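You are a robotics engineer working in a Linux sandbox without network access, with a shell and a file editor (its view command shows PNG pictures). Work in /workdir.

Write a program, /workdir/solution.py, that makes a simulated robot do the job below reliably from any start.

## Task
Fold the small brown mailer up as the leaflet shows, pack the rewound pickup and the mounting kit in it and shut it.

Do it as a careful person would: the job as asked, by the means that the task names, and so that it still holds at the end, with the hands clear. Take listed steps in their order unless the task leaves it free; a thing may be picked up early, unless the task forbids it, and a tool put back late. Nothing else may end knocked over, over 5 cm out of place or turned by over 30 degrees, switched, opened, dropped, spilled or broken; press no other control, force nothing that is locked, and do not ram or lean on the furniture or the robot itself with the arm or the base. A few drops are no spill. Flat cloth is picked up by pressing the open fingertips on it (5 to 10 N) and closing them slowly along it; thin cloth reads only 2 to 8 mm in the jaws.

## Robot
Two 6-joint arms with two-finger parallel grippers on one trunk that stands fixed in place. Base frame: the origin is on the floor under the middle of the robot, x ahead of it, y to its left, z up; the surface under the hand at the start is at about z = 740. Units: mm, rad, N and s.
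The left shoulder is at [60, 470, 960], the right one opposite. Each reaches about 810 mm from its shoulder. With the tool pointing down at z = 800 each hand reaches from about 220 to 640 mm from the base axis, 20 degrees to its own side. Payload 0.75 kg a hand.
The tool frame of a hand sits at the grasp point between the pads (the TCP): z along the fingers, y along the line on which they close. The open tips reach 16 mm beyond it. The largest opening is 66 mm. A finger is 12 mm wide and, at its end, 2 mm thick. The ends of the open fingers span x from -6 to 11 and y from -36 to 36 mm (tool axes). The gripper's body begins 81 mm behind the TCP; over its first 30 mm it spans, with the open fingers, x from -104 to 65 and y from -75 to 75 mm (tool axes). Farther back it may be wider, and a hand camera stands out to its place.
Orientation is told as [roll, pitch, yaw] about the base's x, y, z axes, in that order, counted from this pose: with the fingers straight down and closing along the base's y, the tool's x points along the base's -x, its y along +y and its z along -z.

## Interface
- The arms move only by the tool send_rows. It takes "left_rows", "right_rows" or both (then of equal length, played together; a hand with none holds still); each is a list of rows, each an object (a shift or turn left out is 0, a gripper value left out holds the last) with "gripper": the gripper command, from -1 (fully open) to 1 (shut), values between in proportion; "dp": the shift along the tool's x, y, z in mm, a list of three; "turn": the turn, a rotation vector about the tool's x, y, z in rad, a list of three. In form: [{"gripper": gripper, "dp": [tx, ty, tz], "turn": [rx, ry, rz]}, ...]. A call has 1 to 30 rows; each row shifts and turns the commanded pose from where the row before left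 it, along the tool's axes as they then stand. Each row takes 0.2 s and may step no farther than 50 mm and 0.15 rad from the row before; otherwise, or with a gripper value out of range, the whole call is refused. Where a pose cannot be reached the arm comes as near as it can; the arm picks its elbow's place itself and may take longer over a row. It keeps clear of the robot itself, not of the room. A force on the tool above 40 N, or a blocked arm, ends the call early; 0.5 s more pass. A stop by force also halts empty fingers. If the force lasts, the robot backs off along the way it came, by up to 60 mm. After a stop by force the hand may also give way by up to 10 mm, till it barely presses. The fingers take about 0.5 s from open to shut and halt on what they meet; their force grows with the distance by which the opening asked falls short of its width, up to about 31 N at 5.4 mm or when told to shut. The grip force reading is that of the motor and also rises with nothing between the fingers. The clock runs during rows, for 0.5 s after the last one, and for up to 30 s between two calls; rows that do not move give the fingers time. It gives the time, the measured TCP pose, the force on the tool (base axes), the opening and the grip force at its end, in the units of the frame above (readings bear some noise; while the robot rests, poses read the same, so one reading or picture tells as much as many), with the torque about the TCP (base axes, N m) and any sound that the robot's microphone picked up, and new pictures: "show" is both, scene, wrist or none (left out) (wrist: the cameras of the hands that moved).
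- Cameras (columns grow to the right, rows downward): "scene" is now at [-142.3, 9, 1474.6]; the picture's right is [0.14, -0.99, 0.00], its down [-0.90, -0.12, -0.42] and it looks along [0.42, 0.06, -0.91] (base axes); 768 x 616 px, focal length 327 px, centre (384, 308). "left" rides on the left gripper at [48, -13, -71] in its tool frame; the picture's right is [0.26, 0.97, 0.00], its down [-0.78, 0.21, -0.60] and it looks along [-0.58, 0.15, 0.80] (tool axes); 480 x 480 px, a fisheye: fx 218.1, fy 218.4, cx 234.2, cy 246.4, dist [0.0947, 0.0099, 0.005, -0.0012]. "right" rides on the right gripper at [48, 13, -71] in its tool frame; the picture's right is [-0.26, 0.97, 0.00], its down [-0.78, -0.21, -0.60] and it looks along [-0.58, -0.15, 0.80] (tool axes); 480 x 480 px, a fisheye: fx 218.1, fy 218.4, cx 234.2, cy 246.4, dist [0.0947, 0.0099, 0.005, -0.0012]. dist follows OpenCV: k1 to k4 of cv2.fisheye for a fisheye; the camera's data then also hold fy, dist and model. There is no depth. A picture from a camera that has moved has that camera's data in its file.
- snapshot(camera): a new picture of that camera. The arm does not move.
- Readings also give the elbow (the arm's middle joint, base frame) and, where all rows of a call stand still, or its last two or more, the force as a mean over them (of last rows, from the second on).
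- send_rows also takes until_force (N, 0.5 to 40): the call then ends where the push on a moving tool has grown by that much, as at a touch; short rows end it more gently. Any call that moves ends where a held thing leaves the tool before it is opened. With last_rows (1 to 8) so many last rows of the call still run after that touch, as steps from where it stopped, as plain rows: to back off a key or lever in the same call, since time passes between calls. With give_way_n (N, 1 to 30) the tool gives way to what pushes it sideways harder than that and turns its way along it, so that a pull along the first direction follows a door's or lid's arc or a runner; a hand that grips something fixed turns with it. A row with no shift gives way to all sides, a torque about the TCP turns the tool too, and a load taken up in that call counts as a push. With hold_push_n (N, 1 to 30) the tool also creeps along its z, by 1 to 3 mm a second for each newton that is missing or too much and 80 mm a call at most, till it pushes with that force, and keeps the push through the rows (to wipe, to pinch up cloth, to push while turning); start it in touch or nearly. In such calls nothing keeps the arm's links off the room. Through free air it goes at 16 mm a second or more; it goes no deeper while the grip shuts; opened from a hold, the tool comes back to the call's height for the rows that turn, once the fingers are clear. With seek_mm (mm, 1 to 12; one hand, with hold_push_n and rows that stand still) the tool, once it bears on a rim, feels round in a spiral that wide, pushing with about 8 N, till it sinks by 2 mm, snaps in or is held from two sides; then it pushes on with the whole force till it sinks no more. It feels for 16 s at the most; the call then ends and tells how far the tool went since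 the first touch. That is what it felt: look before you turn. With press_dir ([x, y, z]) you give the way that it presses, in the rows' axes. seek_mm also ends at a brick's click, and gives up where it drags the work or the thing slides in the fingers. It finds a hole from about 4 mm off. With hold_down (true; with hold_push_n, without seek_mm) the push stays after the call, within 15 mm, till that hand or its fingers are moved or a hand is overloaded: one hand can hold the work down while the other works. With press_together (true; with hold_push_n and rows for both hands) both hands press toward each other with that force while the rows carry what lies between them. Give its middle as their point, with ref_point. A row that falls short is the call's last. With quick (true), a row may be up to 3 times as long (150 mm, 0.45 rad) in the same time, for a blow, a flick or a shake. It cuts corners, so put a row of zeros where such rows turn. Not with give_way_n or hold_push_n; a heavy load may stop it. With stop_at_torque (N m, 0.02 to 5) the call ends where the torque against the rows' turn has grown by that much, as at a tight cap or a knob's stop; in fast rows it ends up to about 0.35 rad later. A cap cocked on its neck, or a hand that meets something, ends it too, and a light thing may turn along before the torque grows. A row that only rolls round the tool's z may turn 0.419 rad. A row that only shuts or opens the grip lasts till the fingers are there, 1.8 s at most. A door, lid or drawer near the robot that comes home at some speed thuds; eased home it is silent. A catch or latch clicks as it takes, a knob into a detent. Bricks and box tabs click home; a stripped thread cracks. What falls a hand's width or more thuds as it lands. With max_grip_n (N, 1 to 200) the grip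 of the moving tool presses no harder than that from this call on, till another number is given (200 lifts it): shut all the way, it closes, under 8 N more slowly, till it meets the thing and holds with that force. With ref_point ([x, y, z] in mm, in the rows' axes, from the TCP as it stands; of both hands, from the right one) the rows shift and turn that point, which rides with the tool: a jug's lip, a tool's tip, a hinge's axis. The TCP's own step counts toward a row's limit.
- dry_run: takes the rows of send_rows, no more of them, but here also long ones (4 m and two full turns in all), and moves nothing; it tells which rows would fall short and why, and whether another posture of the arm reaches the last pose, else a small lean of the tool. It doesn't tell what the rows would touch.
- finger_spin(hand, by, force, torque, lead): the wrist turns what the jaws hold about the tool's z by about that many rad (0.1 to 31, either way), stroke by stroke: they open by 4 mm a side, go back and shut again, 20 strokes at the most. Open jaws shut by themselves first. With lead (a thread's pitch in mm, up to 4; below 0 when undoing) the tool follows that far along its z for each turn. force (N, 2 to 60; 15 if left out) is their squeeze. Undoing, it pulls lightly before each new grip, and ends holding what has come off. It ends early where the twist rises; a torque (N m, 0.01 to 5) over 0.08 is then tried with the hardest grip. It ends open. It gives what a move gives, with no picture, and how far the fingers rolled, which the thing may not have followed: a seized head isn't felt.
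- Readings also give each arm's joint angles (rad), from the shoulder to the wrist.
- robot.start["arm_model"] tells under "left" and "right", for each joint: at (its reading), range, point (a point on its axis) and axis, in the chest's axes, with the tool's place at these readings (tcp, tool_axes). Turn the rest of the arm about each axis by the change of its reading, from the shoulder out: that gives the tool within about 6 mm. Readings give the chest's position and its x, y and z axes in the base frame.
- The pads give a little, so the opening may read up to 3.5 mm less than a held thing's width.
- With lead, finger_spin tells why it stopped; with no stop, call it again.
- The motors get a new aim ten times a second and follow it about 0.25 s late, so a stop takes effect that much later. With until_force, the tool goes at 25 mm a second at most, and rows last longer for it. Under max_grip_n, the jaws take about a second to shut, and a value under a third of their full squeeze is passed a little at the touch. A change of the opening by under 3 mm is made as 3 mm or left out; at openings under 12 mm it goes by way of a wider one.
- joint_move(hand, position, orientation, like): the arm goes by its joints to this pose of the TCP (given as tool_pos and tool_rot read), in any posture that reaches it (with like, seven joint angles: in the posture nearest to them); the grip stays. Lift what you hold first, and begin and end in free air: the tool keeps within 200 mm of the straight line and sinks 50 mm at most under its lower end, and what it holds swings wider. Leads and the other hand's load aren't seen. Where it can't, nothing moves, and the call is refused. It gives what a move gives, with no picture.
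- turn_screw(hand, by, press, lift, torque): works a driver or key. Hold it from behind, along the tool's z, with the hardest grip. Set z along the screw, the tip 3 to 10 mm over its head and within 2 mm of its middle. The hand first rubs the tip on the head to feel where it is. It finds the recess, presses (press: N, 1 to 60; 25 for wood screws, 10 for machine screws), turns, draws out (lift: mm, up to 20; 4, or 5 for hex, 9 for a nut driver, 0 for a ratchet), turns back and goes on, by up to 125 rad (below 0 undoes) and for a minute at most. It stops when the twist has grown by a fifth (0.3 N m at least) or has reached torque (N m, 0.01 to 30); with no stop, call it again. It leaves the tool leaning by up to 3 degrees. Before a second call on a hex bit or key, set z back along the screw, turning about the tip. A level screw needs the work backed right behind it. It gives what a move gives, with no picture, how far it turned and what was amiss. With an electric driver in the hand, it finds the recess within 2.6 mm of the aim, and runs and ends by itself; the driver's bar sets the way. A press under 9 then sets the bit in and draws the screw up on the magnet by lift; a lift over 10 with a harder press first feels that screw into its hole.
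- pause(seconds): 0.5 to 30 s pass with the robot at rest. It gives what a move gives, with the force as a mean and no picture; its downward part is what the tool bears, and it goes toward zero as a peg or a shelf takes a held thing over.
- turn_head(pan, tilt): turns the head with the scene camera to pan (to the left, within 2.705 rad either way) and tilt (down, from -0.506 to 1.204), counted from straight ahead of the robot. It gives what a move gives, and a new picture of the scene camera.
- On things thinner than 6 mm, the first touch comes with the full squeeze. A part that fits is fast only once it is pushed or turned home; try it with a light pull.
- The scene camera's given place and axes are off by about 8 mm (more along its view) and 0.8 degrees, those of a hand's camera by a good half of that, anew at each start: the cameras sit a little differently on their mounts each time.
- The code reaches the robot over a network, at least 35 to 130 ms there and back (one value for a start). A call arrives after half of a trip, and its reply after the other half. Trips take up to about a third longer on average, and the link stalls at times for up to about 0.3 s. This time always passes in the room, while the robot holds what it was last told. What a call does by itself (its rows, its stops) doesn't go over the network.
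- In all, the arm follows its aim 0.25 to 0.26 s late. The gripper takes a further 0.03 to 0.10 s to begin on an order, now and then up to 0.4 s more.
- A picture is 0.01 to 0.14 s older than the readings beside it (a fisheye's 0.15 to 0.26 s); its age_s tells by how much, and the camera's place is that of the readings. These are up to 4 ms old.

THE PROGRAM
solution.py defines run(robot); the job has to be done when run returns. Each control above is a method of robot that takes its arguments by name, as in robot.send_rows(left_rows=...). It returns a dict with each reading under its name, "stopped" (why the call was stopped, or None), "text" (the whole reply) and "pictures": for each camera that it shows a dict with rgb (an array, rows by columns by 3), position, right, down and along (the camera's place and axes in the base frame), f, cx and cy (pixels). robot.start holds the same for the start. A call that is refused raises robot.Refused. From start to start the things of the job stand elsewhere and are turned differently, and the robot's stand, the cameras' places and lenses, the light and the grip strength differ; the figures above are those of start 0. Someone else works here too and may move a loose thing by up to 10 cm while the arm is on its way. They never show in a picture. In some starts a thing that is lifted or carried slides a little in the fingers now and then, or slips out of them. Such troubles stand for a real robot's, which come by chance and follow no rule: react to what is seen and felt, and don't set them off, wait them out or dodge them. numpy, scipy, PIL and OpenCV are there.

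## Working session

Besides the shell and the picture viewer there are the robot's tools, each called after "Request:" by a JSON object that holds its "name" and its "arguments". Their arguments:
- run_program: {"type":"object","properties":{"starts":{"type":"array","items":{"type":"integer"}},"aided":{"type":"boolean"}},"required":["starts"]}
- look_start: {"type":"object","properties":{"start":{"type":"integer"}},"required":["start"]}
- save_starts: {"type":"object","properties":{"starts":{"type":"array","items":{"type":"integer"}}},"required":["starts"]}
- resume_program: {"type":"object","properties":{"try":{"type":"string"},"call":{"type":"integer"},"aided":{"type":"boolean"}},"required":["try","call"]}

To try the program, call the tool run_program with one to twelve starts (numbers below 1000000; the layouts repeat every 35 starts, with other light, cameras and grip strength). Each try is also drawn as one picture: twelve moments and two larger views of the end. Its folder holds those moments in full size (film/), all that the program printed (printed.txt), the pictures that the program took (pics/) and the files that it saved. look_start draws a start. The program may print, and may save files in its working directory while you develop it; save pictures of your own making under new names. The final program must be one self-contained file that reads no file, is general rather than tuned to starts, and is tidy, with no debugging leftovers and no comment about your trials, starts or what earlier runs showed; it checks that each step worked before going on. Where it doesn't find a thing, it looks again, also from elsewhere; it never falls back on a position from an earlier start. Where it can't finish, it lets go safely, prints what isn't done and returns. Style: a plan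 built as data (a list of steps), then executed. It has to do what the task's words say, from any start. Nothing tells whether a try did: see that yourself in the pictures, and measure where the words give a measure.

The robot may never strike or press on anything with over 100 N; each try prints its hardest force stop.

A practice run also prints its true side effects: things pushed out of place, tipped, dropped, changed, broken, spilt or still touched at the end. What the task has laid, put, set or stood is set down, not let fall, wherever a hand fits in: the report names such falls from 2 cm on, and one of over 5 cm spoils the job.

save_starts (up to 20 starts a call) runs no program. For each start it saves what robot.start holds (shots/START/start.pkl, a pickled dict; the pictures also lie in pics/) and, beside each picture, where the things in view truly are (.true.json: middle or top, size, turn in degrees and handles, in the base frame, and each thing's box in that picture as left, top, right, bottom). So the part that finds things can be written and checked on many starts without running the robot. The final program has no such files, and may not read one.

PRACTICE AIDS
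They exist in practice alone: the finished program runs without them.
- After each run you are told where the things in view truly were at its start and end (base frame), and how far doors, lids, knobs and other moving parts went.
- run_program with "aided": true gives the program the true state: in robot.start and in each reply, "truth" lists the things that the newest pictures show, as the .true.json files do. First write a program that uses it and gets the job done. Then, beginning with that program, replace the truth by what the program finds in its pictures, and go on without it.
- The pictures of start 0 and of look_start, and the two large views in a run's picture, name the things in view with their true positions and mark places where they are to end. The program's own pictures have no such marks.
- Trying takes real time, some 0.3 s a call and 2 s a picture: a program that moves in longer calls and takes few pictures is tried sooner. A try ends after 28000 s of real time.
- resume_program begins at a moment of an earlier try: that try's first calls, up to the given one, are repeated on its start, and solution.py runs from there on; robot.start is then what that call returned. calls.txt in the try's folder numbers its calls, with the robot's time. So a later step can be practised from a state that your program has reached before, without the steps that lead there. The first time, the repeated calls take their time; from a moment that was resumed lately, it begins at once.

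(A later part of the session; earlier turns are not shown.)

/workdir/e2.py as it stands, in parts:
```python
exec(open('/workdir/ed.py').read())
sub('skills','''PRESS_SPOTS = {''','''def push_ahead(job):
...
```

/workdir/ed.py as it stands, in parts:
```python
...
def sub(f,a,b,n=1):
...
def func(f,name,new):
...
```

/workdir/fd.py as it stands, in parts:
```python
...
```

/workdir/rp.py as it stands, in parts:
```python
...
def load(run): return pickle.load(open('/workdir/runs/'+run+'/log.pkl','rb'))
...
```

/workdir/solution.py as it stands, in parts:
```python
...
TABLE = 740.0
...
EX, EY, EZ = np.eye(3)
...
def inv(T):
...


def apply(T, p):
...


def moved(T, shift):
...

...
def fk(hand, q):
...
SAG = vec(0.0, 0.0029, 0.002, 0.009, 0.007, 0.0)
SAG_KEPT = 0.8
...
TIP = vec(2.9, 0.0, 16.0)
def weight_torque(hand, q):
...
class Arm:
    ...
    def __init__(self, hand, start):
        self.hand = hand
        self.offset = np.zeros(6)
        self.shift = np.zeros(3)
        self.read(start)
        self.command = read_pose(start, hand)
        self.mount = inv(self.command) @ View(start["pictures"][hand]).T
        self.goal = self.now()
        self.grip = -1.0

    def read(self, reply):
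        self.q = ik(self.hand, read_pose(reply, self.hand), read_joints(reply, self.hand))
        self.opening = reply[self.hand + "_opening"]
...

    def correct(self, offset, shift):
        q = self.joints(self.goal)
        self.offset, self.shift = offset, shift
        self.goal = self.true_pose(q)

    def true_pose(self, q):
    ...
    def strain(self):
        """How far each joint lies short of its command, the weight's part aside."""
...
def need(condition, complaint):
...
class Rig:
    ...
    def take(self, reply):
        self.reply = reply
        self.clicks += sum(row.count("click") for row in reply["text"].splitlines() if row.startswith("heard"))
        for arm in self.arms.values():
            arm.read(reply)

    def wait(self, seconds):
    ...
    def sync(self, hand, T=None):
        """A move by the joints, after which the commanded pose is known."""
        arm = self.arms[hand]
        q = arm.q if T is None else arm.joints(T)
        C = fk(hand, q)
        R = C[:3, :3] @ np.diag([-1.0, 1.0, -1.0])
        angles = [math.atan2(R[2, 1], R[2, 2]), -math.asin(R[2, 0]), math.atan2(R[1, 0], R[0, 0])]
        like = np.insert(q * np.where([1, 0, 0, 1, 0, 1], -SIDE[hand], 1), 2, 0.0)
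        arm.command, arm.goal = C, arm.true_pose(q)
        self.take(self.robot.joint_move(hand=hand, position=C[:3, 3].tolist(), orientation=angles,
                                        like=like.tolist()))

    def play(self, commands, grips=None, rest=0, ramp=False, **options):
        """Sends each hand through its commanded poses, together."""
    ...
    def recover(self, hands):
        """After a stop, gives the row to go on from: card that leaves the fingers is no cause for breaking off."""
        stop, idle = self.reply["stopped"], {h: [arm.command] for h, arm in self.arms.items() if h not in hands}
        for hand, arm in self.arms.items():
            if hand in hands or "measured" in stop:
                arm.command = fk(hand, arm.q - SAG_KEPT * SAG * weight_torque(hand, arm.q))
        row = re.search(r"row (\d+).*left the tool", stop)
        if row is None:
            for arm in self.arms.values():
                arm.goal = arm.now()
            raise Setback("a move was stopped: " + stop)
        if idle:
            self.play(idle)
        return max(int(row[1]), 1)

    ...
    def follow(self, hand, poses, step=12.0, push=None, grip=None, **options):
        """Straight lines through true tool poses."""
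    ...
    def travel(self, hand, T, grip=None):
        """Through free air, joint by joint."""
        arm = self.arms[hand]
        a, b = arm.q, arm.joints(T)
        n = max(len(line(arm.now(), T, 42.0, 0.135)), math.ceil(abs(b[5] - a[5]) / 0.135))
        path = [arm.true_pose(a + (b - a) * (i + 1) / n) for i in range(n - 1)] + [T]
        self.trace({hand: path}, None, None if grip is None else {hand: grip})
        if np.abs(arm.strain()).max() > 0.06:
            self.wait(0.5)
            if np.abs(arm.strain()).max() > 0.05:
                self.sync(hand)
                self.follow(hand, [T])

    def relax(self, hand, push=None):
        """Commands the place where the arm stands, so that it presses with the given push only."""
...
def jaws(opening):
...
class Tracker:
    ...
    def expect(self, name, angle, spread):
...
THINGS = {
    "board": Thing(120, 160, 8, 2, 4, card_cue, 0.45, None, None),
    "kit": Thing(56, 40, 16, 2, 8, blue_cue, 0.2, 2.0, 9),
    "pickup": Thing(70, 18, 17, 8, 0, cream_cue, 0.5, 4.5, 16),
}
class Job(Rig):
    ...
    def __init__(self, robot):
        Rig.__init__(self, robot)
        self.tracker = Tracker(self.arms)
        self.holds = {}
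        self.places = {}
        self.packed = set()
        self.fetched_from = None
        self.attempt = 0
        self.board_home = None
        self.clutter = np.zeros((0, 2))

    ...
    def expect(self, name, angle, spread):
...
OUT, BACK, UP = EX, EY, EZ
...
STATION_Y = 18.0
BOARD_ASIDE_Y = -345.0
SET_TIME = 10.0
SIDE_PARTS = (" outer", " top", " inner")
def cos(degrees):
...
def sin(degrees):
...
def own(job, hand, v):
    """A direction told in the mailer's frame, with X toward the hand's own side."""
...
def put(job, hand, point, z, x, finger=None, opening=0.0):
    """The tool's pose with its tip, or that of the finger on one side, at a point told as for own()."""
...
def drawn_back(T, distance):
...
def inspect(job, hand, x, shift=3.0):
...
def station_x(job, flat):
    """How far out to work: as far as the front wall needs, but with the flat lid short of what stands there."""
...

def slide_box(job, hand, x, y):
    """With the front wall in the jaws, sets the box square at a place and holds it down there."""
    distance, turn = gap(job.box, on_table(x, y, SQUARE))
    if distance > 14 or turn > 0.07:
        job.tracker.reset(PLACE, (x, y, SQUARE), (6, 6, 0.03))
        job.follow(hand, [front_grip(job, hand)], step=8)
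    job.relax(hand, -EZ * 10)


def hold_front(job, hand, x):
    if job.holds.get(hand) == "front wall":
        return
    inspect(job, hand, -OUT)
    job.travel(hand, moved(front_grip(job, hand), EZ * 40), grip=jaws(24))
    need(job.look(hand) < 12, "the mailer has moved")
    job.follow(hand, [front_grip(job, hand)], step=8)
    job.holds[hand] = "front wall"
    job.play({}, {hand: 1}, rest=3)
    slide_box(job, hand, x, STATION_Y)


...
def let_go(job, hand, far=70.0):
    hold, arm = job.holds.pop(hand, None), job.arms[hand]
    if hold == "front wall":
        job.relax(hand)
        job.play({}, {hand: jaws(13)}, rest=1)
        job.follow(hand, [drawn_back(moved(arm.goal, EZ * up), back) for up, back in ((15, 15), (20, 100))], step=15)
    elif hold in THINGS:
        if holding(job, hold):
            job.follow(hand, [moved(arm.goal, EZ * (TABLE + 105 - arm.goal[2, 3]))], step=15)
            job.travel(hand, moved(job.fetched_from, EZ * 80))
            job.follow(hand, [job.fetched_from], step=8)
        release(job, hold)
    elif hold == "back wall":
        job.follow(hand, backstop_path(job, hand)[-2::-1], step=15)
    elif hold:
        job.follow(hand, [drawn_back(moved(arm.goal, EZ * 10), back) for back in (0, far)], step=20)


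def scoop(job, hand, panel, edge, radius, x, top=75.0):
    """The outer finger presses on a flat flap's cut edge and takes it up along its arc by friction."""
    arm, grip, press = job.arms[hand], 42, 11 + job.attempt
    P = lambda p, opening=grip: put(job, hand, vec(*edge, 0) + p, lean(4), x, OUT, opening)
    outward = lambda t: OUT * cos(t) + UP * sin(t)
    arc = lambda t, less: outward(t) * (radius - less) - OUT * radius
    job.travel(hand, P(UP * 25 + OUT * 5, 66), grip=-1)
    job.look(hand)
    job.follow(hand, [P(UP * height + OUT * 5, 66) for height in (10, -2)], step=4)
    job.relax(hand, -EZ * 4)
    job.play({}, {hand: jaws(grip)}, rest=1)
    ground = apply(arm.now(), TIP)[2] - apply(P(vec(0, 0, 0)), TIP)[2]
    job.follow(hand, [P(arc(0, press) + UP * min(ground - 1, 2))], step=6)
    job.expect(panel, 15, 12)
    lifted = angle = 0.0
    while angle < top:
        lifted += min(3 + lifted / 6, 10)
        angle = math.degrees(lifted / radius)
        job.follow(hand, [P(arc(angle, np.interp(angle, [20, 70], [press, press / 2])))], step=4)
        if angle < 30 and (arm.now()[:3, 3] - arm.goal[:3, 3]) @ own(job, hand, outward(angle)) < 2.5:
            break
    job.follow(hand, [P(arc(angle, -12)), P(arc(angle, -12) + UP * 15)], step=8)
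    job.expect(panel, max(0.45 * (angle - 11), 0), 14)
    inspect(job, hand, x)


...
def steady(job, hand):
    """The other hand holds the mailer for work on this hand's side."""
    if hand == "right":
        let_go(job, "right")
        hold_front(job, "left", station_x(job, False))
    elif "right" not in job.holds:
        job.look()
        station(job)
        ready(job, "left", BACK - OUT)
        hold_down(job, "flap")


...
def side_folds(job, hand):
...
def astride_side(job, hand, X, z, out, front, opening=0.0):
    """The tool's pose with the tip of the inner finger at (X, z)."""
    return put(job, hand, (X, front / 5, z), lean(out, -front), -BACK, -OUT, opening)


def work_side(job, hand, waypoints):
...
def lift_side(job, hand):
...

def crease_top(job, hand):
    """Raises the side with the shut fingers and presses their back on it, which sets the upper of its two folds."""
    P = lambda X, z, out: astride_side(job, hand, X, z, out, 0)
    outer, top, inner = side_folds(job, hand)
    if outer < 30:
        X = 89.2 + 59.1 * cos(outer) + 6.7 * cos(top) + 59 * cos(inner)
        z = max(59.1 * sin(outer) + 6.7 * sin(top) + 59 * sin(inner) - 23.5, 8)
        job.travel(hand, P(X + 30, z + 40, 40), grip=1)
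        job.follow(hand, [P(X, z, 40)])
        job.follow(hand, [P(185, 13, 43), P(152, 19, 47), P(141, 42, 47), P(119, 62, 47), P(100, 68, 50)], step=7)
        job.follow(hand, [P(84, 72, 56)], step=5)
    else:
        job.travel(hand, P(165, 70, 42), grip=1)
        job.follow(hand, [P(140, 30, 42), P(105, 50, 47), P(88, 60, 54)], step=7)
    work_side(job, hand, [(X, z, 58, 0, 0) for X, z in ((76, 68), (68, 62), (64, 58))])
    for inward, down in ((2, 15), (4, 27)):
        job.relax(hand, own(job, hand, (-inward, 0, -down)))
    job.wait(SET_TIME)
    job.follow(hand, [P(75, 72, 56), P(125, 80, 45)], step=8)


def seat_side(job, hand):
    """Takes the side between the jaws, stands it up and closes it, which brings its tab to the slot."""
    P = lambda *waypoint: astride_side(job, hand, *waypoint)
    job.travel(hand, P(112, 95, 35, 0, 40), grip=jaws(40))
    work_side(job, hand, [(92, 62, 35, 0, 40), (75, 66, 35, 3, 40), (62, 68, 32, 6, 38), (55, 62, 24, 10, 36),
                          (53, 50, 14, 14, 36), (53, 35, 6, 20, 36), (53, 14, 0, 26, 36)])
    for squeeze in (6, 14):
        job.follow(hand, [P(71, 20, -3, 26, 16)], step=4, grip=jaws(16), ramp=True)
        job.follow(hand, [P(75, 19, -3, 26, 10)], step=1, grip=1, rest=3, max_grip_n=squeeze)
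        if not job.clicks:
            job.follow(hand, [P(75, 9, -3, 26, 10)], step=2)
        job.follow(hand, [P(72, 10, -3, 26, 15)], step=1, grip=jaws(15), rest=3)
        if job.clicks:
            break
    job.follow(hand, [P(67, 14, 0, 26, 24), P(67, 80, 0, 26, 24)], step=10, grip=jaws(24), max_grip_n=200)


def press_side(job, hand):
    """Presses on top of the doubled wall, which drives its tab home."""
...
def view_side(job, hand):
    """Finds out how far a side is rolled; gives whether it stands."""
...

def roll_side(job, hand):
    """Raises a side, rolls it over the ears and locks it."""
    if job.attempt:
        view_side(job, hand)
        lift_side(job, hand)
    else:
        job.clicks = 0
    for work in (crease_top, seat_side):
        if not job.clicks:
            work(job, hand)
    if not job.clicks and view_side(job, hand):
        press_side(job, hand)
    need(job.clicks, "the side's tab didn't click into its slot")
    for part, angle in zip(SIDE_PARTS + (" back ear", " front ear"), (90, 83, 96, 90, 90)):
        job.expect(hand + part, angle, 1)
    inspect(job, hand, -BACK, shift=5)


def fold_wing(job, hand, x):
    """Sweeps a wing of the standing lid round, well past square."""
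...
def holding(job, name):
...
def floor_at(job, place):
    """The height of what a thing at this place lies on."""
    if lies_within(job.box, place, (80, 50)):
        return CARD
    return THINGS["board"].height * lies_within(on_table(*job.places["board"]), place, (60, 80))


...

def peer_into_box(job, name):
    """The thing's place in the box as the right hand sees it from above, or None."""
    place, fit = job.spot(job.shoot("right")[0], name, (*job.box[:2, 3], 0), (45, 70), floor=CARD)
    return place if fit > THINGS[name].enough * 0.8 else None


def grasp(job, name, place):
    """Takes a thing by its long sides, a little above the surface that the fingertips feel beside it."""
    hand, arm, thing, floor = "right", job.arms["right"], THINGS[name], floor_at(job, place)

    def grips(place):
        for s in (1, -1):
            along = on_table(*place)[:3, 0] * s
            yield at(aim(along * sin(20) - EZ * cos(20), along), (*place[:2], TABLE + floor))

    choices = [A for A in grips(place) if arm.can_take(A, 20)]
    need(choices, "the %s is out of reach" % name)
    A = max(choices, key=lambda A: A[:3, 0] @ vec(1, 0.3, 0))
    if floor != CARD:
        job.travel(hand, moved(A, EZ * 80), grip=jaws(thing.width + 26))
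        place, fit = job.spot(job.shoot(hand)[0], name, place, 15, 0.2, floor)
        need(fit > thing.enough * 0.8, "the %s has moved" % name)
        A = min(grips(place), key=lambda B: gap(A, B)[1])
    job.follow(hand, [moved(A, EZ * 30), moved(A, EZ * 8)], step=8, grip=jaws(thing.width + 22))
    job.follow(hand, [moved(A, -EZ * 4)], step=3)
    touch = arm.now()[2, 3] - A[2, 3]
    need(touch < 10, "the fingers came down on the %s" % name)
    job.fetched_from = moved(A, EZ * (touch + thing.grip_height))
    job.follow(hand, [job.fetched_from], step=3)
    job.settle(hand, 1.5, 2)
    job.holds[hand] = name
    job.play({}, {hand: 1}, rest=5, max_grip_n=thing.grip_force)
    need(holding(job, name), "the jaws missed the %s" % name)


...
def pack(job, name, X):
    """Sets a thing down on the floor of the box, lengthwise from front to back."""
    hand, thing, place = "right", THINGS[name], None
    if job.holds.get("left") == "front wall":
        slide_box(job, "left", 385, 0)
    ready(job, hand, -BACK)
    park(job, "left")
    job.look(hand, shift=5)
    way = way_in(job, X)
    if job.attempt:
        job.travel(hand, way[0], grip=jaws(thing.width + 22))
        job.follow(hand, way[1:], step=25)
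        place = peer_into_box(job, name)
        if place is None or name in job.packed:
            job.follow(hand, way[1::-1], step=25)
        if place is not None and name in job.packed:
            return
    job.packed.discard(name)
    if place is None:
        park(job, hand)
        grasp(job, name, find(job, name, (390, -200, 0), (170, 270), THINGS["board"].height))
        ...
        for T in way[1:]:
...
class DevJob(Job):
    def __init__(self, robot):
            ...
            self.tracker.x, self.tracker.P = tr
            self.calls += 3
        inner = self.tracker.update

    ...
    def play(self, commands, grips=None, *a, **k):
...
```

```bash
cd /workdir && cat > e1.py <<'E'
exec(open('/workdir/ed.py').read())
sub('arm','''        self.grip = -1.0

    def read''','''        self.grip = -1.0
        self.adrift = False

    def read''')
sub('arm','''    def correct(self, offset, shift):''','''    def lose_command(self):
        """The robot has put its commanded pose back to about where the arm stands."""
        self.command = fk(self.hand, self.q - SAG_KEPT * SAG * weight_torque(self.hand, self.q))

    def correct(self, offset, shift):''')
sub('arm','''        for arm in self.arms.values():
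            arm.read(reply)
''','''        for hand, arm in self.arms.items():
            arm.read(reply)
            if hand + " hand out of reach" in reply["text"]:
                arm.lose_command()
                arm.adrift = True
''')
sub('arm','''arm.command, arm.goal = C, arm.true_pose(q)''','''arm.command, arm.goal, arm.adrift = C, arm.true_pose(q), False''')
sub('arm','''                arm.command = fk(hand, arm.q - SAG_KEPT * SAG * weight_torque(hand, arm.q))
        row''','''                arm.lose_command()
        row''')
sub('arm','''        if np.abs(arm.strain()).max() > 0.06:
            self.wait(0.5)
            if np.abs(arm.strain()).max() > 0.05:
                self.sync(hand)
                self.follow(hand, [T])
''','''        if np.abs(arm.strain()).max() > 0.06:
            self.wait(0.5)
        if arm.adrift or np.abs(arm.strain()).max() > 0.055:
            self.sync(hand)
            self.follow(hand, [T])
''')
sub('job','''        self.packed = set()
''','''        self.creased = set()
        self.packed = set()
''')
sub('job','blue_cue, 0.2,','blue_cue, 0.3,')
sub('job','cream_cue, 0.5,','cream_cue, 0.58,')
sub('skills','''            need(fit > thing.enough * 0.8'''[4:],'''        need(fit > thing.enough''')
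sub('skills','''fit > THINGS[name].enough * 0.8 else''','''fit > THINGS[name].enough else''')
sub('skills','need(touch < 10,','need(touch < 13,')
sub('skills','place, (60, 80))','place, (65, 85))')
sub('skills','''outward(angle)) < 2.5:''','''outward(angle)) < 1.3:''')
sub('skills','''def hold_front(job, hand, x):
''','''def hold_front(job, hand, x, y=STATION_Y):
''')
sub('skills','''    slide_box(job, hand, x, STATION_Y)''','''    slide_box(job, hand, x, y)''')
sub('skills','''hold_front(job, "left", station_x(job, False))''','''hold_front(job, "left", station_x(job, False), CLEAR_OF_BOARD_Y)''')
sub('skills','''BOARD_ASIDE_Y = -345.0
''','''CLEAR_OF_BOARD_Y = 45.0
BOARD_ASIDE_Y = -345.0
''')
func('skills','crease_top','''def crease_top(job, hand):
    """Raises the side with the shut fingers and presses their back on it, which sets the upper of its two folds."""
    P = lambda X, z, out: astride_side(job, hand, X, z, out, 0)
    outer, top, inner = side_folds(job, hand)
    if outer < 30:
        X = 89.2 + 59.1 * cos(outer) + 6.7 * cos(top) + 59 * cos(inner)
        z = max(59.1 * sin(outer) + 6.7 * sin(top) + 59 * sin(inner) - 23.5, 8)
        job.travel(hand, P(X + 30, z + 40, 40), grip=1)
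        job.follow(hand, [P(X, z, 40)])
        way_up = [P(185, 13, 43), P(152, 19, 47), P(141, 42, 47)]
    else:
        job.travel(hand, P(175, 75, 47), grip=1)
        way_up = [P(150, 58, 47)]
    job.follow(hand, way_up + [P(119, 62, 47), P(100, 68, 50)], step=7)
    job.follow(hand, [P(84, 72, 56)], step=5)
    work_side(job, hand, [(X, z, 58, 0, 0) for X, z in ((76, 68), (68, 62), (64, 58))])
    for inward, down in ((2, 15), (4, 27)):
        job.relax(hand, own(job, hand, (-inward, 0, -down)))
    job.creased.add(hand)
    job.wait(SET_TIME)
    job.follow(hand, [P(75, 72, 56), P(125, 80, 45)], step=8)
''')
func('skills','seat_side','''def seat_side(job, hand, standing):
    """Takes the side between the jaws, stands it up, closes it and strokes its inner panel down to the slot."""
    P = lambda *waypoint: astride_side(job, hand, *waypoint)
    way_in = [(92, 62, 35, 0, 40), (75, 66, 35, 6, 40), (62, 68, 32, 12, 38), (55, 62, 24, 20, 36),
              (53, 50, 14, 28, 36), (53, 35, 5, 31, 36), (53, 22, 0, 28, 36)][2 * standing:]
    job.travel(hand, drawn_back(P(*way_in[0]), 39), grip=jaws(40))
    work_side(job, hand, way_in)
    for squeeze in (15, 20, 20):
        job.follow(hand, [P(70, 24, -3, 27, 17)], step=4, grip=jaws(17), ramp=True)
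        job.follow(hand, [P(75, 17, -3, 27, 10)], step=2, grip=1, rest=3, max_grip_n=squeeze)
        if not job.clicks:
            job.relax(hand, -EZ * 22)
        for slipping in (10, 7, 4):
            if not job.clicks:
                job.play({}, {hand: 1}, rest=2, max_grip_n=slipping)
        job.relax(hand)
        job.play({}, {hand: jaws(17)}, rest=2, max_grip_n=200)
        if job.clicks:
            break
    job.follow(hand, [P(67, 22, 0, 27, 24), P(67, 80, 0, 27, 24)], step=10, grip=jaws(24))
''')
func('skills','roll_side','''def roll_side(job, hand):
    """Raises a side, rolls it over the ears and locks it."""
    standing = False
    if job.attempt:
        standing = view_side(job, hand)
        lift_side(job, hand)
    else:
        job.clicks = 0
    if hand not in job.creased:
        crease_top(job, hand)
    if not job.clicks:
        seat_side(job, hand, standing)
    if not job.clicks and view_side(job, hand):
        press_side(job, hand)
    need(job.clicks, "the side's tab didn't click into its slot")
    for part, angle in zip(SIDE_PARTS + (" back ear", " front ear"), (90, 83, 96, 90, 90)):
        job.expect(hand + part, angle, 1)
    inspect(job, hand, -BACK, shift=5)
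''')
sub('skills','''    return put(job, hand, (X, front / 5, z),''','''    return put(job, hand, (X, front / 8, z),''')
sub('skills','''def peer_into_box(job, name):''','''def leave_box(job):
    """Takes the right hand, if it is in or over the box, up and out past the wing."""
    T = job.arms["right"].goal
    X, Y, z = apply(inv(job.box) @ T, TIP)
    if abs(X) < 110 and abs(Y) < 70:
        job.follow("right", [moved(T, EZ * max(76 - z, 0))] + way_in(job, X)[1::-1], step=25)


def peer_into_box(job, name):''')
sub('skills','''        if holding(job, hold):
            job.follow(hand, [moved(arm.goal, EZ * (TABLE + 105 - arm.goal[2, 3]))], step=15)
''','''        if holding(job, hold):
            job.follow(hand, [moved(arm.goal, EZ * (TABLE + 105 - arm.goal[2, 3]))], step=15)
            leave_box(job)
''')
sub('skills','''        slide_box(job, "left", 385, 0)
    ready''','''        slide_box(job, "left", 385, 0)
    leave_box(job)
    ready''')
sub('skills','''        if place is None or name in job.packed:
            job.follow(hand, way[1::-1], step=25)
''','''        if place is None or name in job.packed:
            leave_box(job)
''')
sub('skills','''    place = peer_into_box(job, name)
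    job.follow(hand, way[1::-1], step=25)
''','''    place = peer_into_box(job, name)
    leave_box(job)
''')
E
cat ed.py; python3 e1.py && ./mk && grep -n "def leave_box" -A8 solution.py | head -12; grep -n "STATE = " -B0 solution.py | cut -c1-80
```

```text
import sys
def sub(f,a,b,n=1):
    p='/workdir/f/%s.py'%f; s=open(p).read()
    assert s.count(a)>=1,('missing',a)
    assert n==0 or s.count(a)==n,('count',s.count(a),a)
    open(p,'w').write(s.replace(a,b))
def func(f,name,new):
    import re
    p='/workdir/f/%s.py'%f; s=open(p).read()
    m=re.search(r'^( *)def %s\('%name,s,re.M); assert m,name
    ind=m.group(1); e=re.compile(r'\n+(?=^ {0,%d}\S)'%len(ind),re.M).search(s,m.end())
    end=e.start() if e else len(s.rstrip('\n'))
    open(p,'w').write(s[:m.start()]+new.strip('\n')+s[end:])
1527:def leave_box(job):
1528-    """Takes the right hand, if it is in or over the box, up and out past the wing."""
1529-    T = job.arms["right"].goal
1530-    X, Y, z = apply(inv(job.box) @ T, TIP)
1531-    if abs(X) < 110 and abs(Y) < 70:
1532-        job.follow("right", [moved(T, EZ * max(76 - z, 0))] + way_in(job, X)[1::-1], step=25)
1533-
1534-
1535-def peer_into_box(job, name):
1952:STATE = []
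```

```bash
cd /workdir && ./mk -r 059_start36 16 -s 18 && sed -i 's/^            self.calls += 3$/            self.calls += 3; self.step += 1/' solution.py && grep -n "self.calls += 3" solution.py
```

```text
resume 059_start36 367
1839:            self.calls += 3; self.step += 1
```

Request:
{"name": "resume_program", "arguments": {"try": "059_start36", "call": 367, "aided": true}}

```text
start 36: the program ran to its end; ended at 712 s after 38 calls; force stops 0; side effects: parcel goods was pushed out of place; pickup mailer is still touched; picture: runs/067_start36/film.png
truly, at the start (base frame, mm): small brown mailer middle [354.0, 240.0, 741.0], turned -105.0 degrees; rewound pickup middle [405.0, -15.0, 756.0], turned 164.0 degrees; small brown mailer inside top [358.0, 239.0, 743.0], turned -105.0 degrees; mounting kit middle [383.0, -94.0, 756.0], turned 164.0 degrees; order board middle [393.0, -57.0, 744.0], turned 164.0 degrees; small brown mailer right inner wall middle [308.0, 68.0, 741.0], turned to -0.0 degrees (shut 90.0, open 0.0); small brown mailer right wall top middle [316.0, 99.0, 741.0], turned to -0.0 degrees (shut 90.0, open 0.0); small brown mailer right back ear middle [404.0, 121.0, 741.0], turned to 0.0 degrees (shut 90.0, open 0.0); small brown mailer right outer wall middle [325.0, 131.0, 741.0], turned to -0.0 degrees (shut 90.0, open 0.0); small brown mailer right lid wing middle [485.0, 108.0, 741.0], turned to 0.0 degrees (shut 90.0, open 0.0); small brown mailer right front ear middle [251.0, 162.0, 741.0], turned to -0.0 degrees (shut 90.0, open 0.0); small brown mailer left inner wall middle [400.0, 412.0, 741.0], turned to -0.0 degrees (shut 90.0, open 0.0); small brown mailer left wall top middle [391.0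, 381.0, 741.0], turned to -0.0 degrees (shut 90.0, open 0.0); small brown mailer left outer wall middle [383.0, 349.0, 741.0], turned to -0.0 degrees (shut 90.0, open 0.0); small brown mailer left back ear middle [457.0, 318.0, 741.0], turned to 0.0 degrees (shut 90.0, open 0.0); small brown mailer left front ear middle [303.0, 359.0, 741.0], turned to -0.0 degrees (shut 90.0, open 0.0)
truly, at the end (base frame, mm): small brown mailer middle [392.0, 10.0, 741.0], turned -91.0 degrees; rewound pickup middle [396.0, -298.0, 756.0], turned 156.0 degrees; small brown mailer inside top [396.0, 10.0, 743.0], turned -91.0 degrees; mounting kit middle [362.0, -378.0, 756.0], turned 162.0 degrees; small brown mailer right outer wall middle [390.0, -103.0, 742.0], turned to 0.1 degrees (shut 90.0, open 0.0); small brown mailer right back ear middle [448.0, -93.0, 769.0], turned to -13.1 degrees (shut 90.0, open 0.0); small brown mailer right front ear middle [333.0, -91.0, 769.0], turned to -13.6 degrees (shut 90.0, open 0.0); small brown mailer right wall top middle [389.0, -136.0, 742.0], turned to 0.9 degrees (shut 90.0, open 0.0); small brown mailer back wall middle [445.0, 9.0, 771.0], turned to 88.4 degrees (shut 90.0, open 0.0); small brown mailer front wall middle [340.0, 11.0, 771.0], turned to 88.4 degrees (shut 90.0, open 0.0); small brown mailer right lid wing middle [444.0, -85.0, 851.0], turned to 0.0 degrees (shut 90.0, open 0.0); small brown mailer right inner wall middle [389.0, -168.0, 742.0], turned to 0.1 degrees (shut 90.0, open 0.0); small brown mailer left lid wing middle [447.0, 102.0, 851.0], turned to 1.4 degrees (shut 90.0, open 0.0); small brown mailer lid middle [446.0, 9.0, 850.0], turned to 1.1 degrees (shut 90.0, open 0.0); small brown mailer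 left wall top middle [394.0, 90.0, 801.0], turned to 81.3 degrees (shut 90.0, open 0.0); small brown mailer left inner wall middle [394.0, 86.0, 773.0], turned to 97.9 degrees (shut 90.0, open 0.0)
truly, parts that move: small brown mailer right inner wall turns from 90 (shut) to 0 (open) degrees: -0 at the start, -0 to 0.1 on the way, 0.1 at the end; small brown mailer right wall top turns from 90 (shut) to 0 (open) degrees: -0 at the start, -0 to 0.9 on the way, 0.9 at the end; small brown mailer right back ear turns from 90 (shut) to 0 (open) degrees: 0 at the start, -13.1 to 0 on the way, -13.1 at the end; small brown mailer right outer wall turns from 90 (shut) to 0 (open) degrees: -0 at the start, -0 to 0.1 on the way, 0.1 at the end; small brown mailer right lid wing turns from 90 (shut) to 0 (open) degrees: 0 at the start, 0 to 0 on the way, 0 at the end; small brown mailer right front ear turns from 90 (shut) to 0 (open) degrees: -0 at the start, -13.6 to -0 on the way, -13.6 at the end; small brown mailer left inner wall turns from 90 (shut) to 0 (open) degrees: -0 at the start, -0 to 106.6 on the way, 97.9 at the end; small brown mailer left wall top turns from 90 (shut) to 0 (open) degrees: -0 at the start, -0 to 91.9 on the way, 81.3 at the end
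```

```bash
cd /workdir; cut -c1-140 runs/067_start36/out.txt; python3 t8.py 067; grep -h "left_gripper_force" <(python3 -c "
import pickle
for d in pickle.load(open('runs/067_start36/log.pkl','rb')):
    if d['kind']=='move' and d['where'].startswith('seat'): print(d['n'],d['where'],'left_gripper_force',d['left_gripper_force'],d['left_opening'])
")
```

```text
-- 17 roll and lock the left side from call 370 t 650.4
  371 crease_top:7 l at -235 -1 49 err -1 -0 -3 F 1 4 4 op 0 | | 392 10 -91 
  372 crease_top:8 l at -204 -2 10 err 0 -0 -2 F -4 -9 6 op 0 | | 392 10 -91 
  373 crease_top:13 l at -102 0 65 err -1 1 -3 F -5 -8 4 op 0 | front=85 lfe=87 lo=74 | 392 10 -91 
  374 crease_top:14 l at -85 1 71 err 1 2 -1 F -5 -8 7 op 0 | lbe=89 lo=88 | 392 10 -91 
  375 work_side:2 l at -80 1 70 err -2 2 2 F -13 -14 12 op 0 | lbe=107 lfe=104 li=40 lo=92 lt=12 | 392 10 -91 
  376 work_side:2 l at -70 1 67 err 0 4 5 F -7 -8 9 op 0 | lbe=98 lfe=97 li=48 lt=52 | 393 9 -91 
  377 work_side:2 l at -65 1 64 err 1 4 6 F -14 -13 13 op 0 | lbe=108 lfe=106 li=38 lt=68 | 393 9 -91 
  378 crease_top:17 l at -65 1 62 err 0 -0 -1 F -3 -2 15 op 0 | lbe=105 lfe=103 li=35 lt=80 | 393 9 -91 
  379 crease_top:17 l at -65 1 62 err 0 0 -1 F -10 -11 31 op 0 | li=20 lt=86 | 393 9 -91 
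  380 crease_top:19 | lbe=98 lfe=98 li=24 lt=92 | 393 9 -91 
  381 crease_top:20 l at -128 -3 78 err -1 1 -2 F 5 8 -7 op 0 | lbe=85 lfe=85 li=36 lo=51 lt=54 | 393 9 -91 
  382 seat_side:5 l at -131 -4 80 err 2 -0 -2 F -2 -2 -7 op 40 | | 393 9 -91 
  383 work_side:2 l at -109 -3 49 err 1 0 -2 F -9 -10 7 op 40 | li=46 lt=70 | 393 9 -91 
  384 work_side:2 l at -94 -2 53 err -0 0 -1 F 6 11 -7 op 40 | lo=61 lt=67 | 393 9 -91 
  385 work_side:2 l at -80 -2 55 err -0 -1 -2 F 7 12 -9 op 37 | lo=75 lt=63 | 393 9 -91 
  386 work_side:2 l at -74 -1 53 err -0 -1 -2 F -11 -9 5 op 34 | lbe=88 lfe=88 lo=84 lt=67 | 393 9 -91 
  387 work_side:2 l at -71 -1 44 err 1 -1 -1 F -11 -7 5 op 34 | li=54 lt=76 | 393 9 -91 
  388 work_side:2 l at -71 0 32 err 2 -0 -1 F -12 -7 5 op 34 | li=63 lo=88 lt=84 | 393 9 -91 
  389 work_side:2 l at -71 -0 21 err 2 -1 -1 F -12 -7 4 op 34 | li=66 lt=89 | 393 9 -91 
!! 390 seat_side:8 stopped in row 2 (left hand): the held thing left the tool; the commanded pose is now the measured one []
  390 seat_side:8 l at -77 -1 23 err 4 -2 -1 F -5 -2 -2 op 16 | li=99 lt=74 | 393 9 -91 
  391 recover:12 r at 59 4 7 err -2 2 -0 F -0 2 18 op 30 | | 393 9 -91 
  392 seat_side:8 l at -77 -1 23 err 3 -2 -1 F -8 -8 1 op 15 | | 393 9 -91 
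  393 seat_side:9 l at -80 -0 22 err 3 -1 5 F 2 -2 14 op 9 | li=107 lo=90 | 393 9 -91 
  394 seat_side:11 l at -80 -0 22 err -0 0 -0 F -7 -5 22 op 9 | li=103 lt=77 | 393 9 -91 
  395 seat_side:14 l at -80 -0 21 err -0 0 -1 F -7 -5 23 op 9 | | 393 9 -91 
!! 396 seat_side:14  ['heard: click']
  396 seat_side:14 l at -80 -0 21 err -0 0 -1 F -6 -5 21 op 9 | li=99 lt=82 | 393 9 -91 
  397 seat_side:15 l at -80 -0 21 err 0 -0 -0 F -5 -5 1 op 9 | | 393 9 -91 
  398 seat_side:16 l at -80 1 22 err -1 1 1 F -3 -3 -1 op 17 | front=88 | 393 9 -91 
  399 seat_side:19 l at -83 3 79 err -2 2 -1 F -2 -1 -8 op 24 | | 393 9 -91 
  400 ready:5 l at -192 -14 121 err -0 1 1 F 9 12 -4 op 24 | | 393 9 -91 
L 403 roll_side:17 sl share 0.95 off -0.5 -1.0 0.1°
-- END 405 t 712.2 kit 389 -23 16 0 kup 308 9 16 0
36 
  l s9[77.0,2.4] s9[77.1,2.1] s9[77.0,1.8] s9[77.1,1.5]CLICK s9[77.0,1.5] s17[75.7,1.7]
382 seat_side:5 left_gripper_force 0.0 40.0
390 seat_side:8 left_gripper_force 4.7 15.5
392 seat_side:8 left_gripper_force 4.2 15.2
393 seat_side:9 left_gripper_force 19.8 8.9
394 seat_side:11 left_gripper_force 19.1 8.9
395 seat_side:14 left_gripper_force 19.1 8.9
396 seat_side:14 left_gripper_force 19.1 8.9
397 seat_side:15 left_gripper_force 19.2 8.9
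398 seat_side:16 left_gripper_force 0.0 16.6
399 seat_side:19 left_gripper_force 0.0 23.7
```

```bash
cd /workdir && cat > e2.py <<'E'
exec(open('/workdir/ed.py').read())
sub('skills','''    for squeeze in (15, 20, 20):
        job.follow(hand, [P(70, 24, -3, 27, 17)], step=4, grip=jaws(17), ramp=True)
        job.follow(hand, [P(75, 17, -3, 27, 10)], step=2, grip=1, rest=3, max_grip_n=squeeze)
        if not job.clicks:
            job.relax(hand, -EZ * 22)
        for slipping in (10, 7, 4):
            if not job.clicks:
                job.play({}, {hand: 1}, rest=2, max_grip_n=slipping)
''','''    for squeeze, push in ((14, 23), (18, 27), (12, 27)):
        job.follow(hand, [P(70, 24, -3, 27, 17)], step=4, grip=jaws(17), ramp=True)
        job.follow(hand, [P(75, 17, -3, 27, 10)], step=2, grip=1, rest=3, max_grip_n=squeeze)
        if not job.clicks:
            job.relax(hand, -EZ * push)
        for _ in range(4):
            if not job.clicks:
                job.wait(2)
''')
E
python3 e2.py && ./mk && rm -rf f068 && cp -r f f068
```

```text
(no output)
```

Request:
{"name": "run_program", "arguments": {"starts": [63,64,65,66,68,69,70,71,72,73,74,75], "aided": true}}

```text
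start 63: the program ran to its end; ended at 1152 s after 650 calls; force stops 0; side effects: none; picture: runs/068_start63/film.png
truly, at the start (base frame, mm): small brown mailer middle [328.0, 201.0, 741.0], turned -55.0 degrees; rewound pickup middle [407.0, -201.0, 756.0], turned -33.0 degrees; small brown mailer inside top [331.0, 203.0, 743.0], turned -55.0 degrees; mounting kit middle [451.0, -132.0, 756.0], turned -33.0 degrees; small brown mailer back wall middle [394.0, 248.0, 741.0], turned to -0.0 degrees (shut 90.0, open 0.0); small brown mailer right back ear middle [452.0, 163.0, 741.0], turned to 0.0 degrees (shut 90.0, open 0.0); small brown mailer right outer wall middle [393.0, 109.0, 741.0], turned to -0.0 degrees (shut 90.0, open 0.0); small brown mailer front wall middle [262.0, 155.0, 741.0], turned to 0.0 degrees (shut 90.0, open 0.0); small brown mailer left back ear middle [334.0, 331.0, 741.0], turned to 0.0 degrees (shut 90.0, open 0.0); small brown mailer left outer wall middle [263.0, 293.0, 741.0], turned to -0.0 degrees (shut 90.0, open 0.0); small brown mailer lid middle [459.0, 294.0, 741.0], turned to -0.0 degrees (shut 90.0, open 0.0); small brown mailer right wall top middle [412.0, 82.0, 741.0], turned to -0.0 degrees (shut 90.0, open 0.0); small brown mailer right front ear middle [322.0, 71.0, 741.0], turned to -0.0 degrees (shut 90.0, open 0.0); small brown mailer right lid wing middle [513.0, 217.0, 741.0], turned to 0.0 degrees (shut 90.0, open 0.0); small brown mailer left front ear middle [204.0, 239.0, 741.0], turned to -0.0 degrees (shut 90.0, open 0.0); small brown mailer left wall top middle [244.0, 320.0, 741.0], turned to -0.0 degrees (shut 90.0, open 0.0)
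truly, at the end (base frame, mm): small brown mailer left wall top middle [367.0, 131.0, 801.0], turned to 83.1 degrees (shut 90.0, open 0.0); order board middle [436.0, -164.0, 744.0], turned -33.0 degrees; small brown mailer left outer wall middle [367.0, 134.0, 771.0], turned to 89.6 degrees (shut 90.0, open 0.0); red band t-shirt middle [677.0, -373.0, 777.0], its own corners (two of the hem, then the upper outer ends) [[736.0, -347.0, 741.0], [686.0, -394.0, 741.0], [572.0, -361.0, 745.0], [651.0, -332.0, 741.0]], the middle of its top edge [665.0, -359.0, 816.0], 16% lying open; small brown mailer left inner wall middle [366.0, 127.0, 773.0], turned to 96.2 degrees (shut 90.0, open 0.0)
truly, parts that move: small brown mailer back wall turns from 90 (shut) to 0 (open) degrees: -0 at the start, -0 to 146.3 on the way, 91.1 at the end; small brown mailer right back ear turns from 90 (shut) to 0 (open) degrees: 0 at the start, -27.5 to 146.7 on the way, 89.5 at the end; small brown mailer right outer wall turns from 90 (shut) to 0 (open) degrees: -0 at the start, -5.5 to 90.5 on the way, 89.6 at the end; small brown mailer front wall turns from 90 (shut) to 0 (open) degrees: 0 at the start, 0 to 146.9 on the way, 89.3 at the end; small brown mailer left back ear turns from 90 (shut) to 0 (open) degrees: 0 at the start, -38.4 to 144.3 on the way, 89.5 at the end; small brown mailer left outer wall turns from 90 (shut) to 0 (open) degrees: -0 at the start, -0 to 91.1 on the way, 89.6 at the end; small brown mailer lid turns from 90 (shut) to 0 (open) degrees: -0 at the start, -2.8 to 91.5 on the way, 91.5 at the end; small brown mailer right wall top turns from 90 (shut) to 0 (open) degrees: -0 at the start, -0.5 to 98 on the way, 83.5 at the end

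start 64: the program ran to its end; ended at 1289 s after 754 calls; force stops 1, the hardest at 40 N; side effects: none; picture: runs/068_start64/film.png
truly, at the start (base frame, mm): small brown mailer middle [369.0, 263.0, 741.0], turned -96.0 degrees; rewound pickup middle [384.0, -191.0, 756.0], turned -27.0 degrees; small brown mailer inside top [373.0, 262.0, 743.0], turned -96.0 degrees; mounting kit middle [422.0, -118.0, 756.0], turned -27.0 degrees; small brown mailer back wall middle [449.0, 254.0, 741.0], turned to -0.0 degrees (shut 90.0, open 0.0); small brown mailer right outer wall middle [356.0, 150.0, 741.0], turned to -0.0 degrees (shut 90.0, open 0.0); small brown mailer front wall middle [288.0, 272.0, 741.0], turned to 0.0 degrees (shut 90.0, open 0.0); small brown mailer right back ear middle [436.0, 152.0, 741.0], turned to 0.0 degrees (shut 90.0, open 0.0); small brown mailer right front ear middle [278.0, 170.0, 741.0], turned to -0.0 degrees (shut 90.0, open 0.0); small brown mailer right wall top middle [353.0, 118.0, 741.0], turned to -0.0 degrees (shut 90.0, open 0.0); small brown mailer left outer wall middle [381.0, 375.0, 741.0], turned to -0.0 degrees (shut 90.0, open 0.0); small brown mailer left back ear middle [459.0, 356.0, 741.0], turned to 0.0 degrees (shut 90.0, open 0.0); small brown mailer lid middle [528.0, 245.0, 741.0], turned to -0.0 degrees (shut 90.0, open 0.0); small brown mailer left front ear middle [301.0, 373.0, 741.0], turned to -0.0 degrees (shut 90.0, open 0.0); small brown mailer right inner wall middle [349.0, 86.0, 741.0], turned to -0.0 degrees (shut 90.0, open 0.0); small brown mailer right lid wing middle [518.0, 152.0, 741.0], turned to 0.0 degrees (shut 90.0, open 0.0)
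truly, at the end (base frame, mm): small brown mailer inside top [371.0, 65.0, 743.0], turned -93.0 degrees; small brown mailer left wall top middle [370.0, 145.0, 801.0], turned to 85.5 degrees (shut 90.0, open 0.0); small brown mailer left outer wall middle [370.0, 148.0, 771.0], turned to 89.5 degrees (shut 90.0, open 0.0); small brown mailer left inner wall middle [370.0, 141.0, 772.0], turned to 93.8 degrees (shut 90.0, open 0.0); order board middle [409.0, -146.0, 744.0], turned -29.0 degrees; small brown mailer lid middle [367.0, 65.0, 798.0], turned to 91.5 degrees (shut 90.0, open 0.0)
truly, parts that move: small brown mailer back wall turns from 90 (shut) to 0 (open) degrees: -0 at the start, -0 to 146.4 on the way, 91.1 at the end; small brown mailer right outer wall turns from 90 (shut) to 0 (open) degrees: -0 at the start, -5.9 to 90.6 on the way, 89.6 at the end; small brown mailer front wall turns from 90 (shut) to 0 (open) degrees: 0 at the start, 0 to 146.6 on the way, 89.3 at the end; small brown mailer right back ear turns from 90 (shut) to 0 (open) degrees: 0 at the start, -28.3 to 145.7 on the way, 89.5 at the end; small brown mailer right front ear turns from 90 (shut) to 0 (open) degrees: -0 at the start, -28.6 to 139.7 on the way, 89.4 at the end; small brown mailer right wall top turns from 90 (shut) to 0 (open) degrees: -0 at the start, -0.7 to 98.8 on the way, 83.2 at the end; small brown mailer left outer wall turns from 90 (shut) to 0 (open) degrees: -0 at the start, -0.1 to 90.9 on the way, 89.5 at the end; small brown mailer left back ear turns from 90 (shut) to 0 (open) degrees: 0 at the start, -38.2 to 143.7 on the way, 89.5 at the end

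start 65: the program ran to its end; ended at 1173 s after 650 calls; force stops 0; side effects: none; picture: runs/068_start65/film.png
truly, at the start (base frame, mm): small brown mailer middle [359.0, 163.0, 741.0], turned -99.0 degrees; rewound pickup middle [423.0, -201.0, 756.0], turned 97.0 degrees; small brown mailer inside top [363.0, 163.0, 743.0], turned -99.0 degrees; mounting kit middle [342.0, -210.0, 756.0], turned 97.0 degrees; order board middle [380.0, -206.0, 744.0], turned 97.0 degrees; small brown mailer right inner wall middle [332.0, -12.0, 741.0], turned to -0.0 degrees (shut 90.0, open 0.0); small brown mailer right wall top middle [337.0, 19.0, 741.0], turned to -0.0 degrees (shut 90.0, open 0.0); small brown mailer right outer wall middle [342.0, 52.0, 741.0], turned to -0.0 degrees (shut 90.0, open 0.0); small brown mailer left outer wall middle [376.0, 275.0, 741.0], turned to -0.0 degrees (shut 90.0, open 0.0); small brown mailer front wall middle [279.0, 176.0, 741.0], turned to 0.0 degrees (shut 90.0, open 0.0); small brown mailer back wall middle [439.0, 151.0, 741.0], turned to -0.0 degrees (shut 90.0, open 0.0); small brown mailer left front ear middle [295.0, 277.0, 741.0], turned to -0.0 degrees (shut 90.0, open 0.0); small brown mailer left back ear middle [453.0, 253.0, 741.0], turned to 0.0 degrees (shut 90.0, open 0.0); small brown mailer left wall top middle [381.0, 308.0, 741.0], turned to -0.0 degrees (shut 90.0, open 0.0); small brown mailer right back ear middle [422.0, 50.0, 741.0], turned to 0.0 degrees (shut 90.0, open 0.0); small brown mailer right front ear middle [265.0, 74.0, 741.0], turned to -0.0 degrees (shut 90.0, open 0.0)
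truly, at the end (base frame, mm): order board middle [383.0, -203.0, 744.0], turned 97.0 degrees; red band t-shirt middle [677.0, -373.0, 777.0], its own corners (two of the hem, then the upper outer ends) [[736.0, -347.0, 741.0], [686.0, -394.0, 741.0], [572.0, -361.0, 745.0], [651.0, -332.0, 741.0]], the middle of its top edge [665.0, -359.0, 816.0], 16% lying open; small brown mailer left wall top middle [364.0, 98.0, 801.0], turned to 82.6 degrees (shut 90.0, open 0.0); small brown mailer left outer wall middle [364.0, 101.0, 771.0], turned to 89.6 degrees (shut 90.0, open 0.0); small brown mailer left inner wall middle [364.0, 94.0, 773.0], turned to 96.6 degrees (shut 90.0, open 0.0); small brown mailer right wall top middle [358.0, -62.0, 801.0], turned to 80.8 degrees (shut 90.0, open 0.0)
truly, parts that move: small brown mailer right inner wall turns from 90 (shut) to 0 (open) degrees: -0 at the start, -0 to 100.6 on the way, 98.4 at the end; small brown mailer right wall top turns from 90 (shut) to 0 (open) degrees: -0 at the start, -0.6 to 98.8 on the way, 80.8 at the end; small brown mailer right outer wall turns from 90 (shut) to 0 (open) degrees: -0 at the start, -5.2 to 90.5 on the way, 89.6 at the end; small brown mailer left outer wall turns from 90 (shut) to 0 (open) degrees: -0 at the start, -0 to 90.6 on the way, 89.6 at the end; small brown mailer front wall turns from 90 (shut) to 0 (open) degrees: 0 at the start, 0 to 146.8 on the way, 89.3 at the end; small brown mailer back wall turns from 90 (shut) to 0 (open) degrees: -0 at the start, -0 to 146.3 on the way, 91.2 at the end; small brown mailer left front ear turns from 90 (shut) to 0 (open) degrees: -0 at the start, -39.1 to 143.1 on the way, 89.4 at the end; small brown mailer left back ear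 turns from 90 (shut) to 0 (open) degrees: 0 at the start, -38.3 to 141.8 on the way, 89.5 at the end

start 66: the program ran to its end; ended at 1177 s after 645 calls; force stops 0; side effects: none; picture: runs/068_start66/film.png
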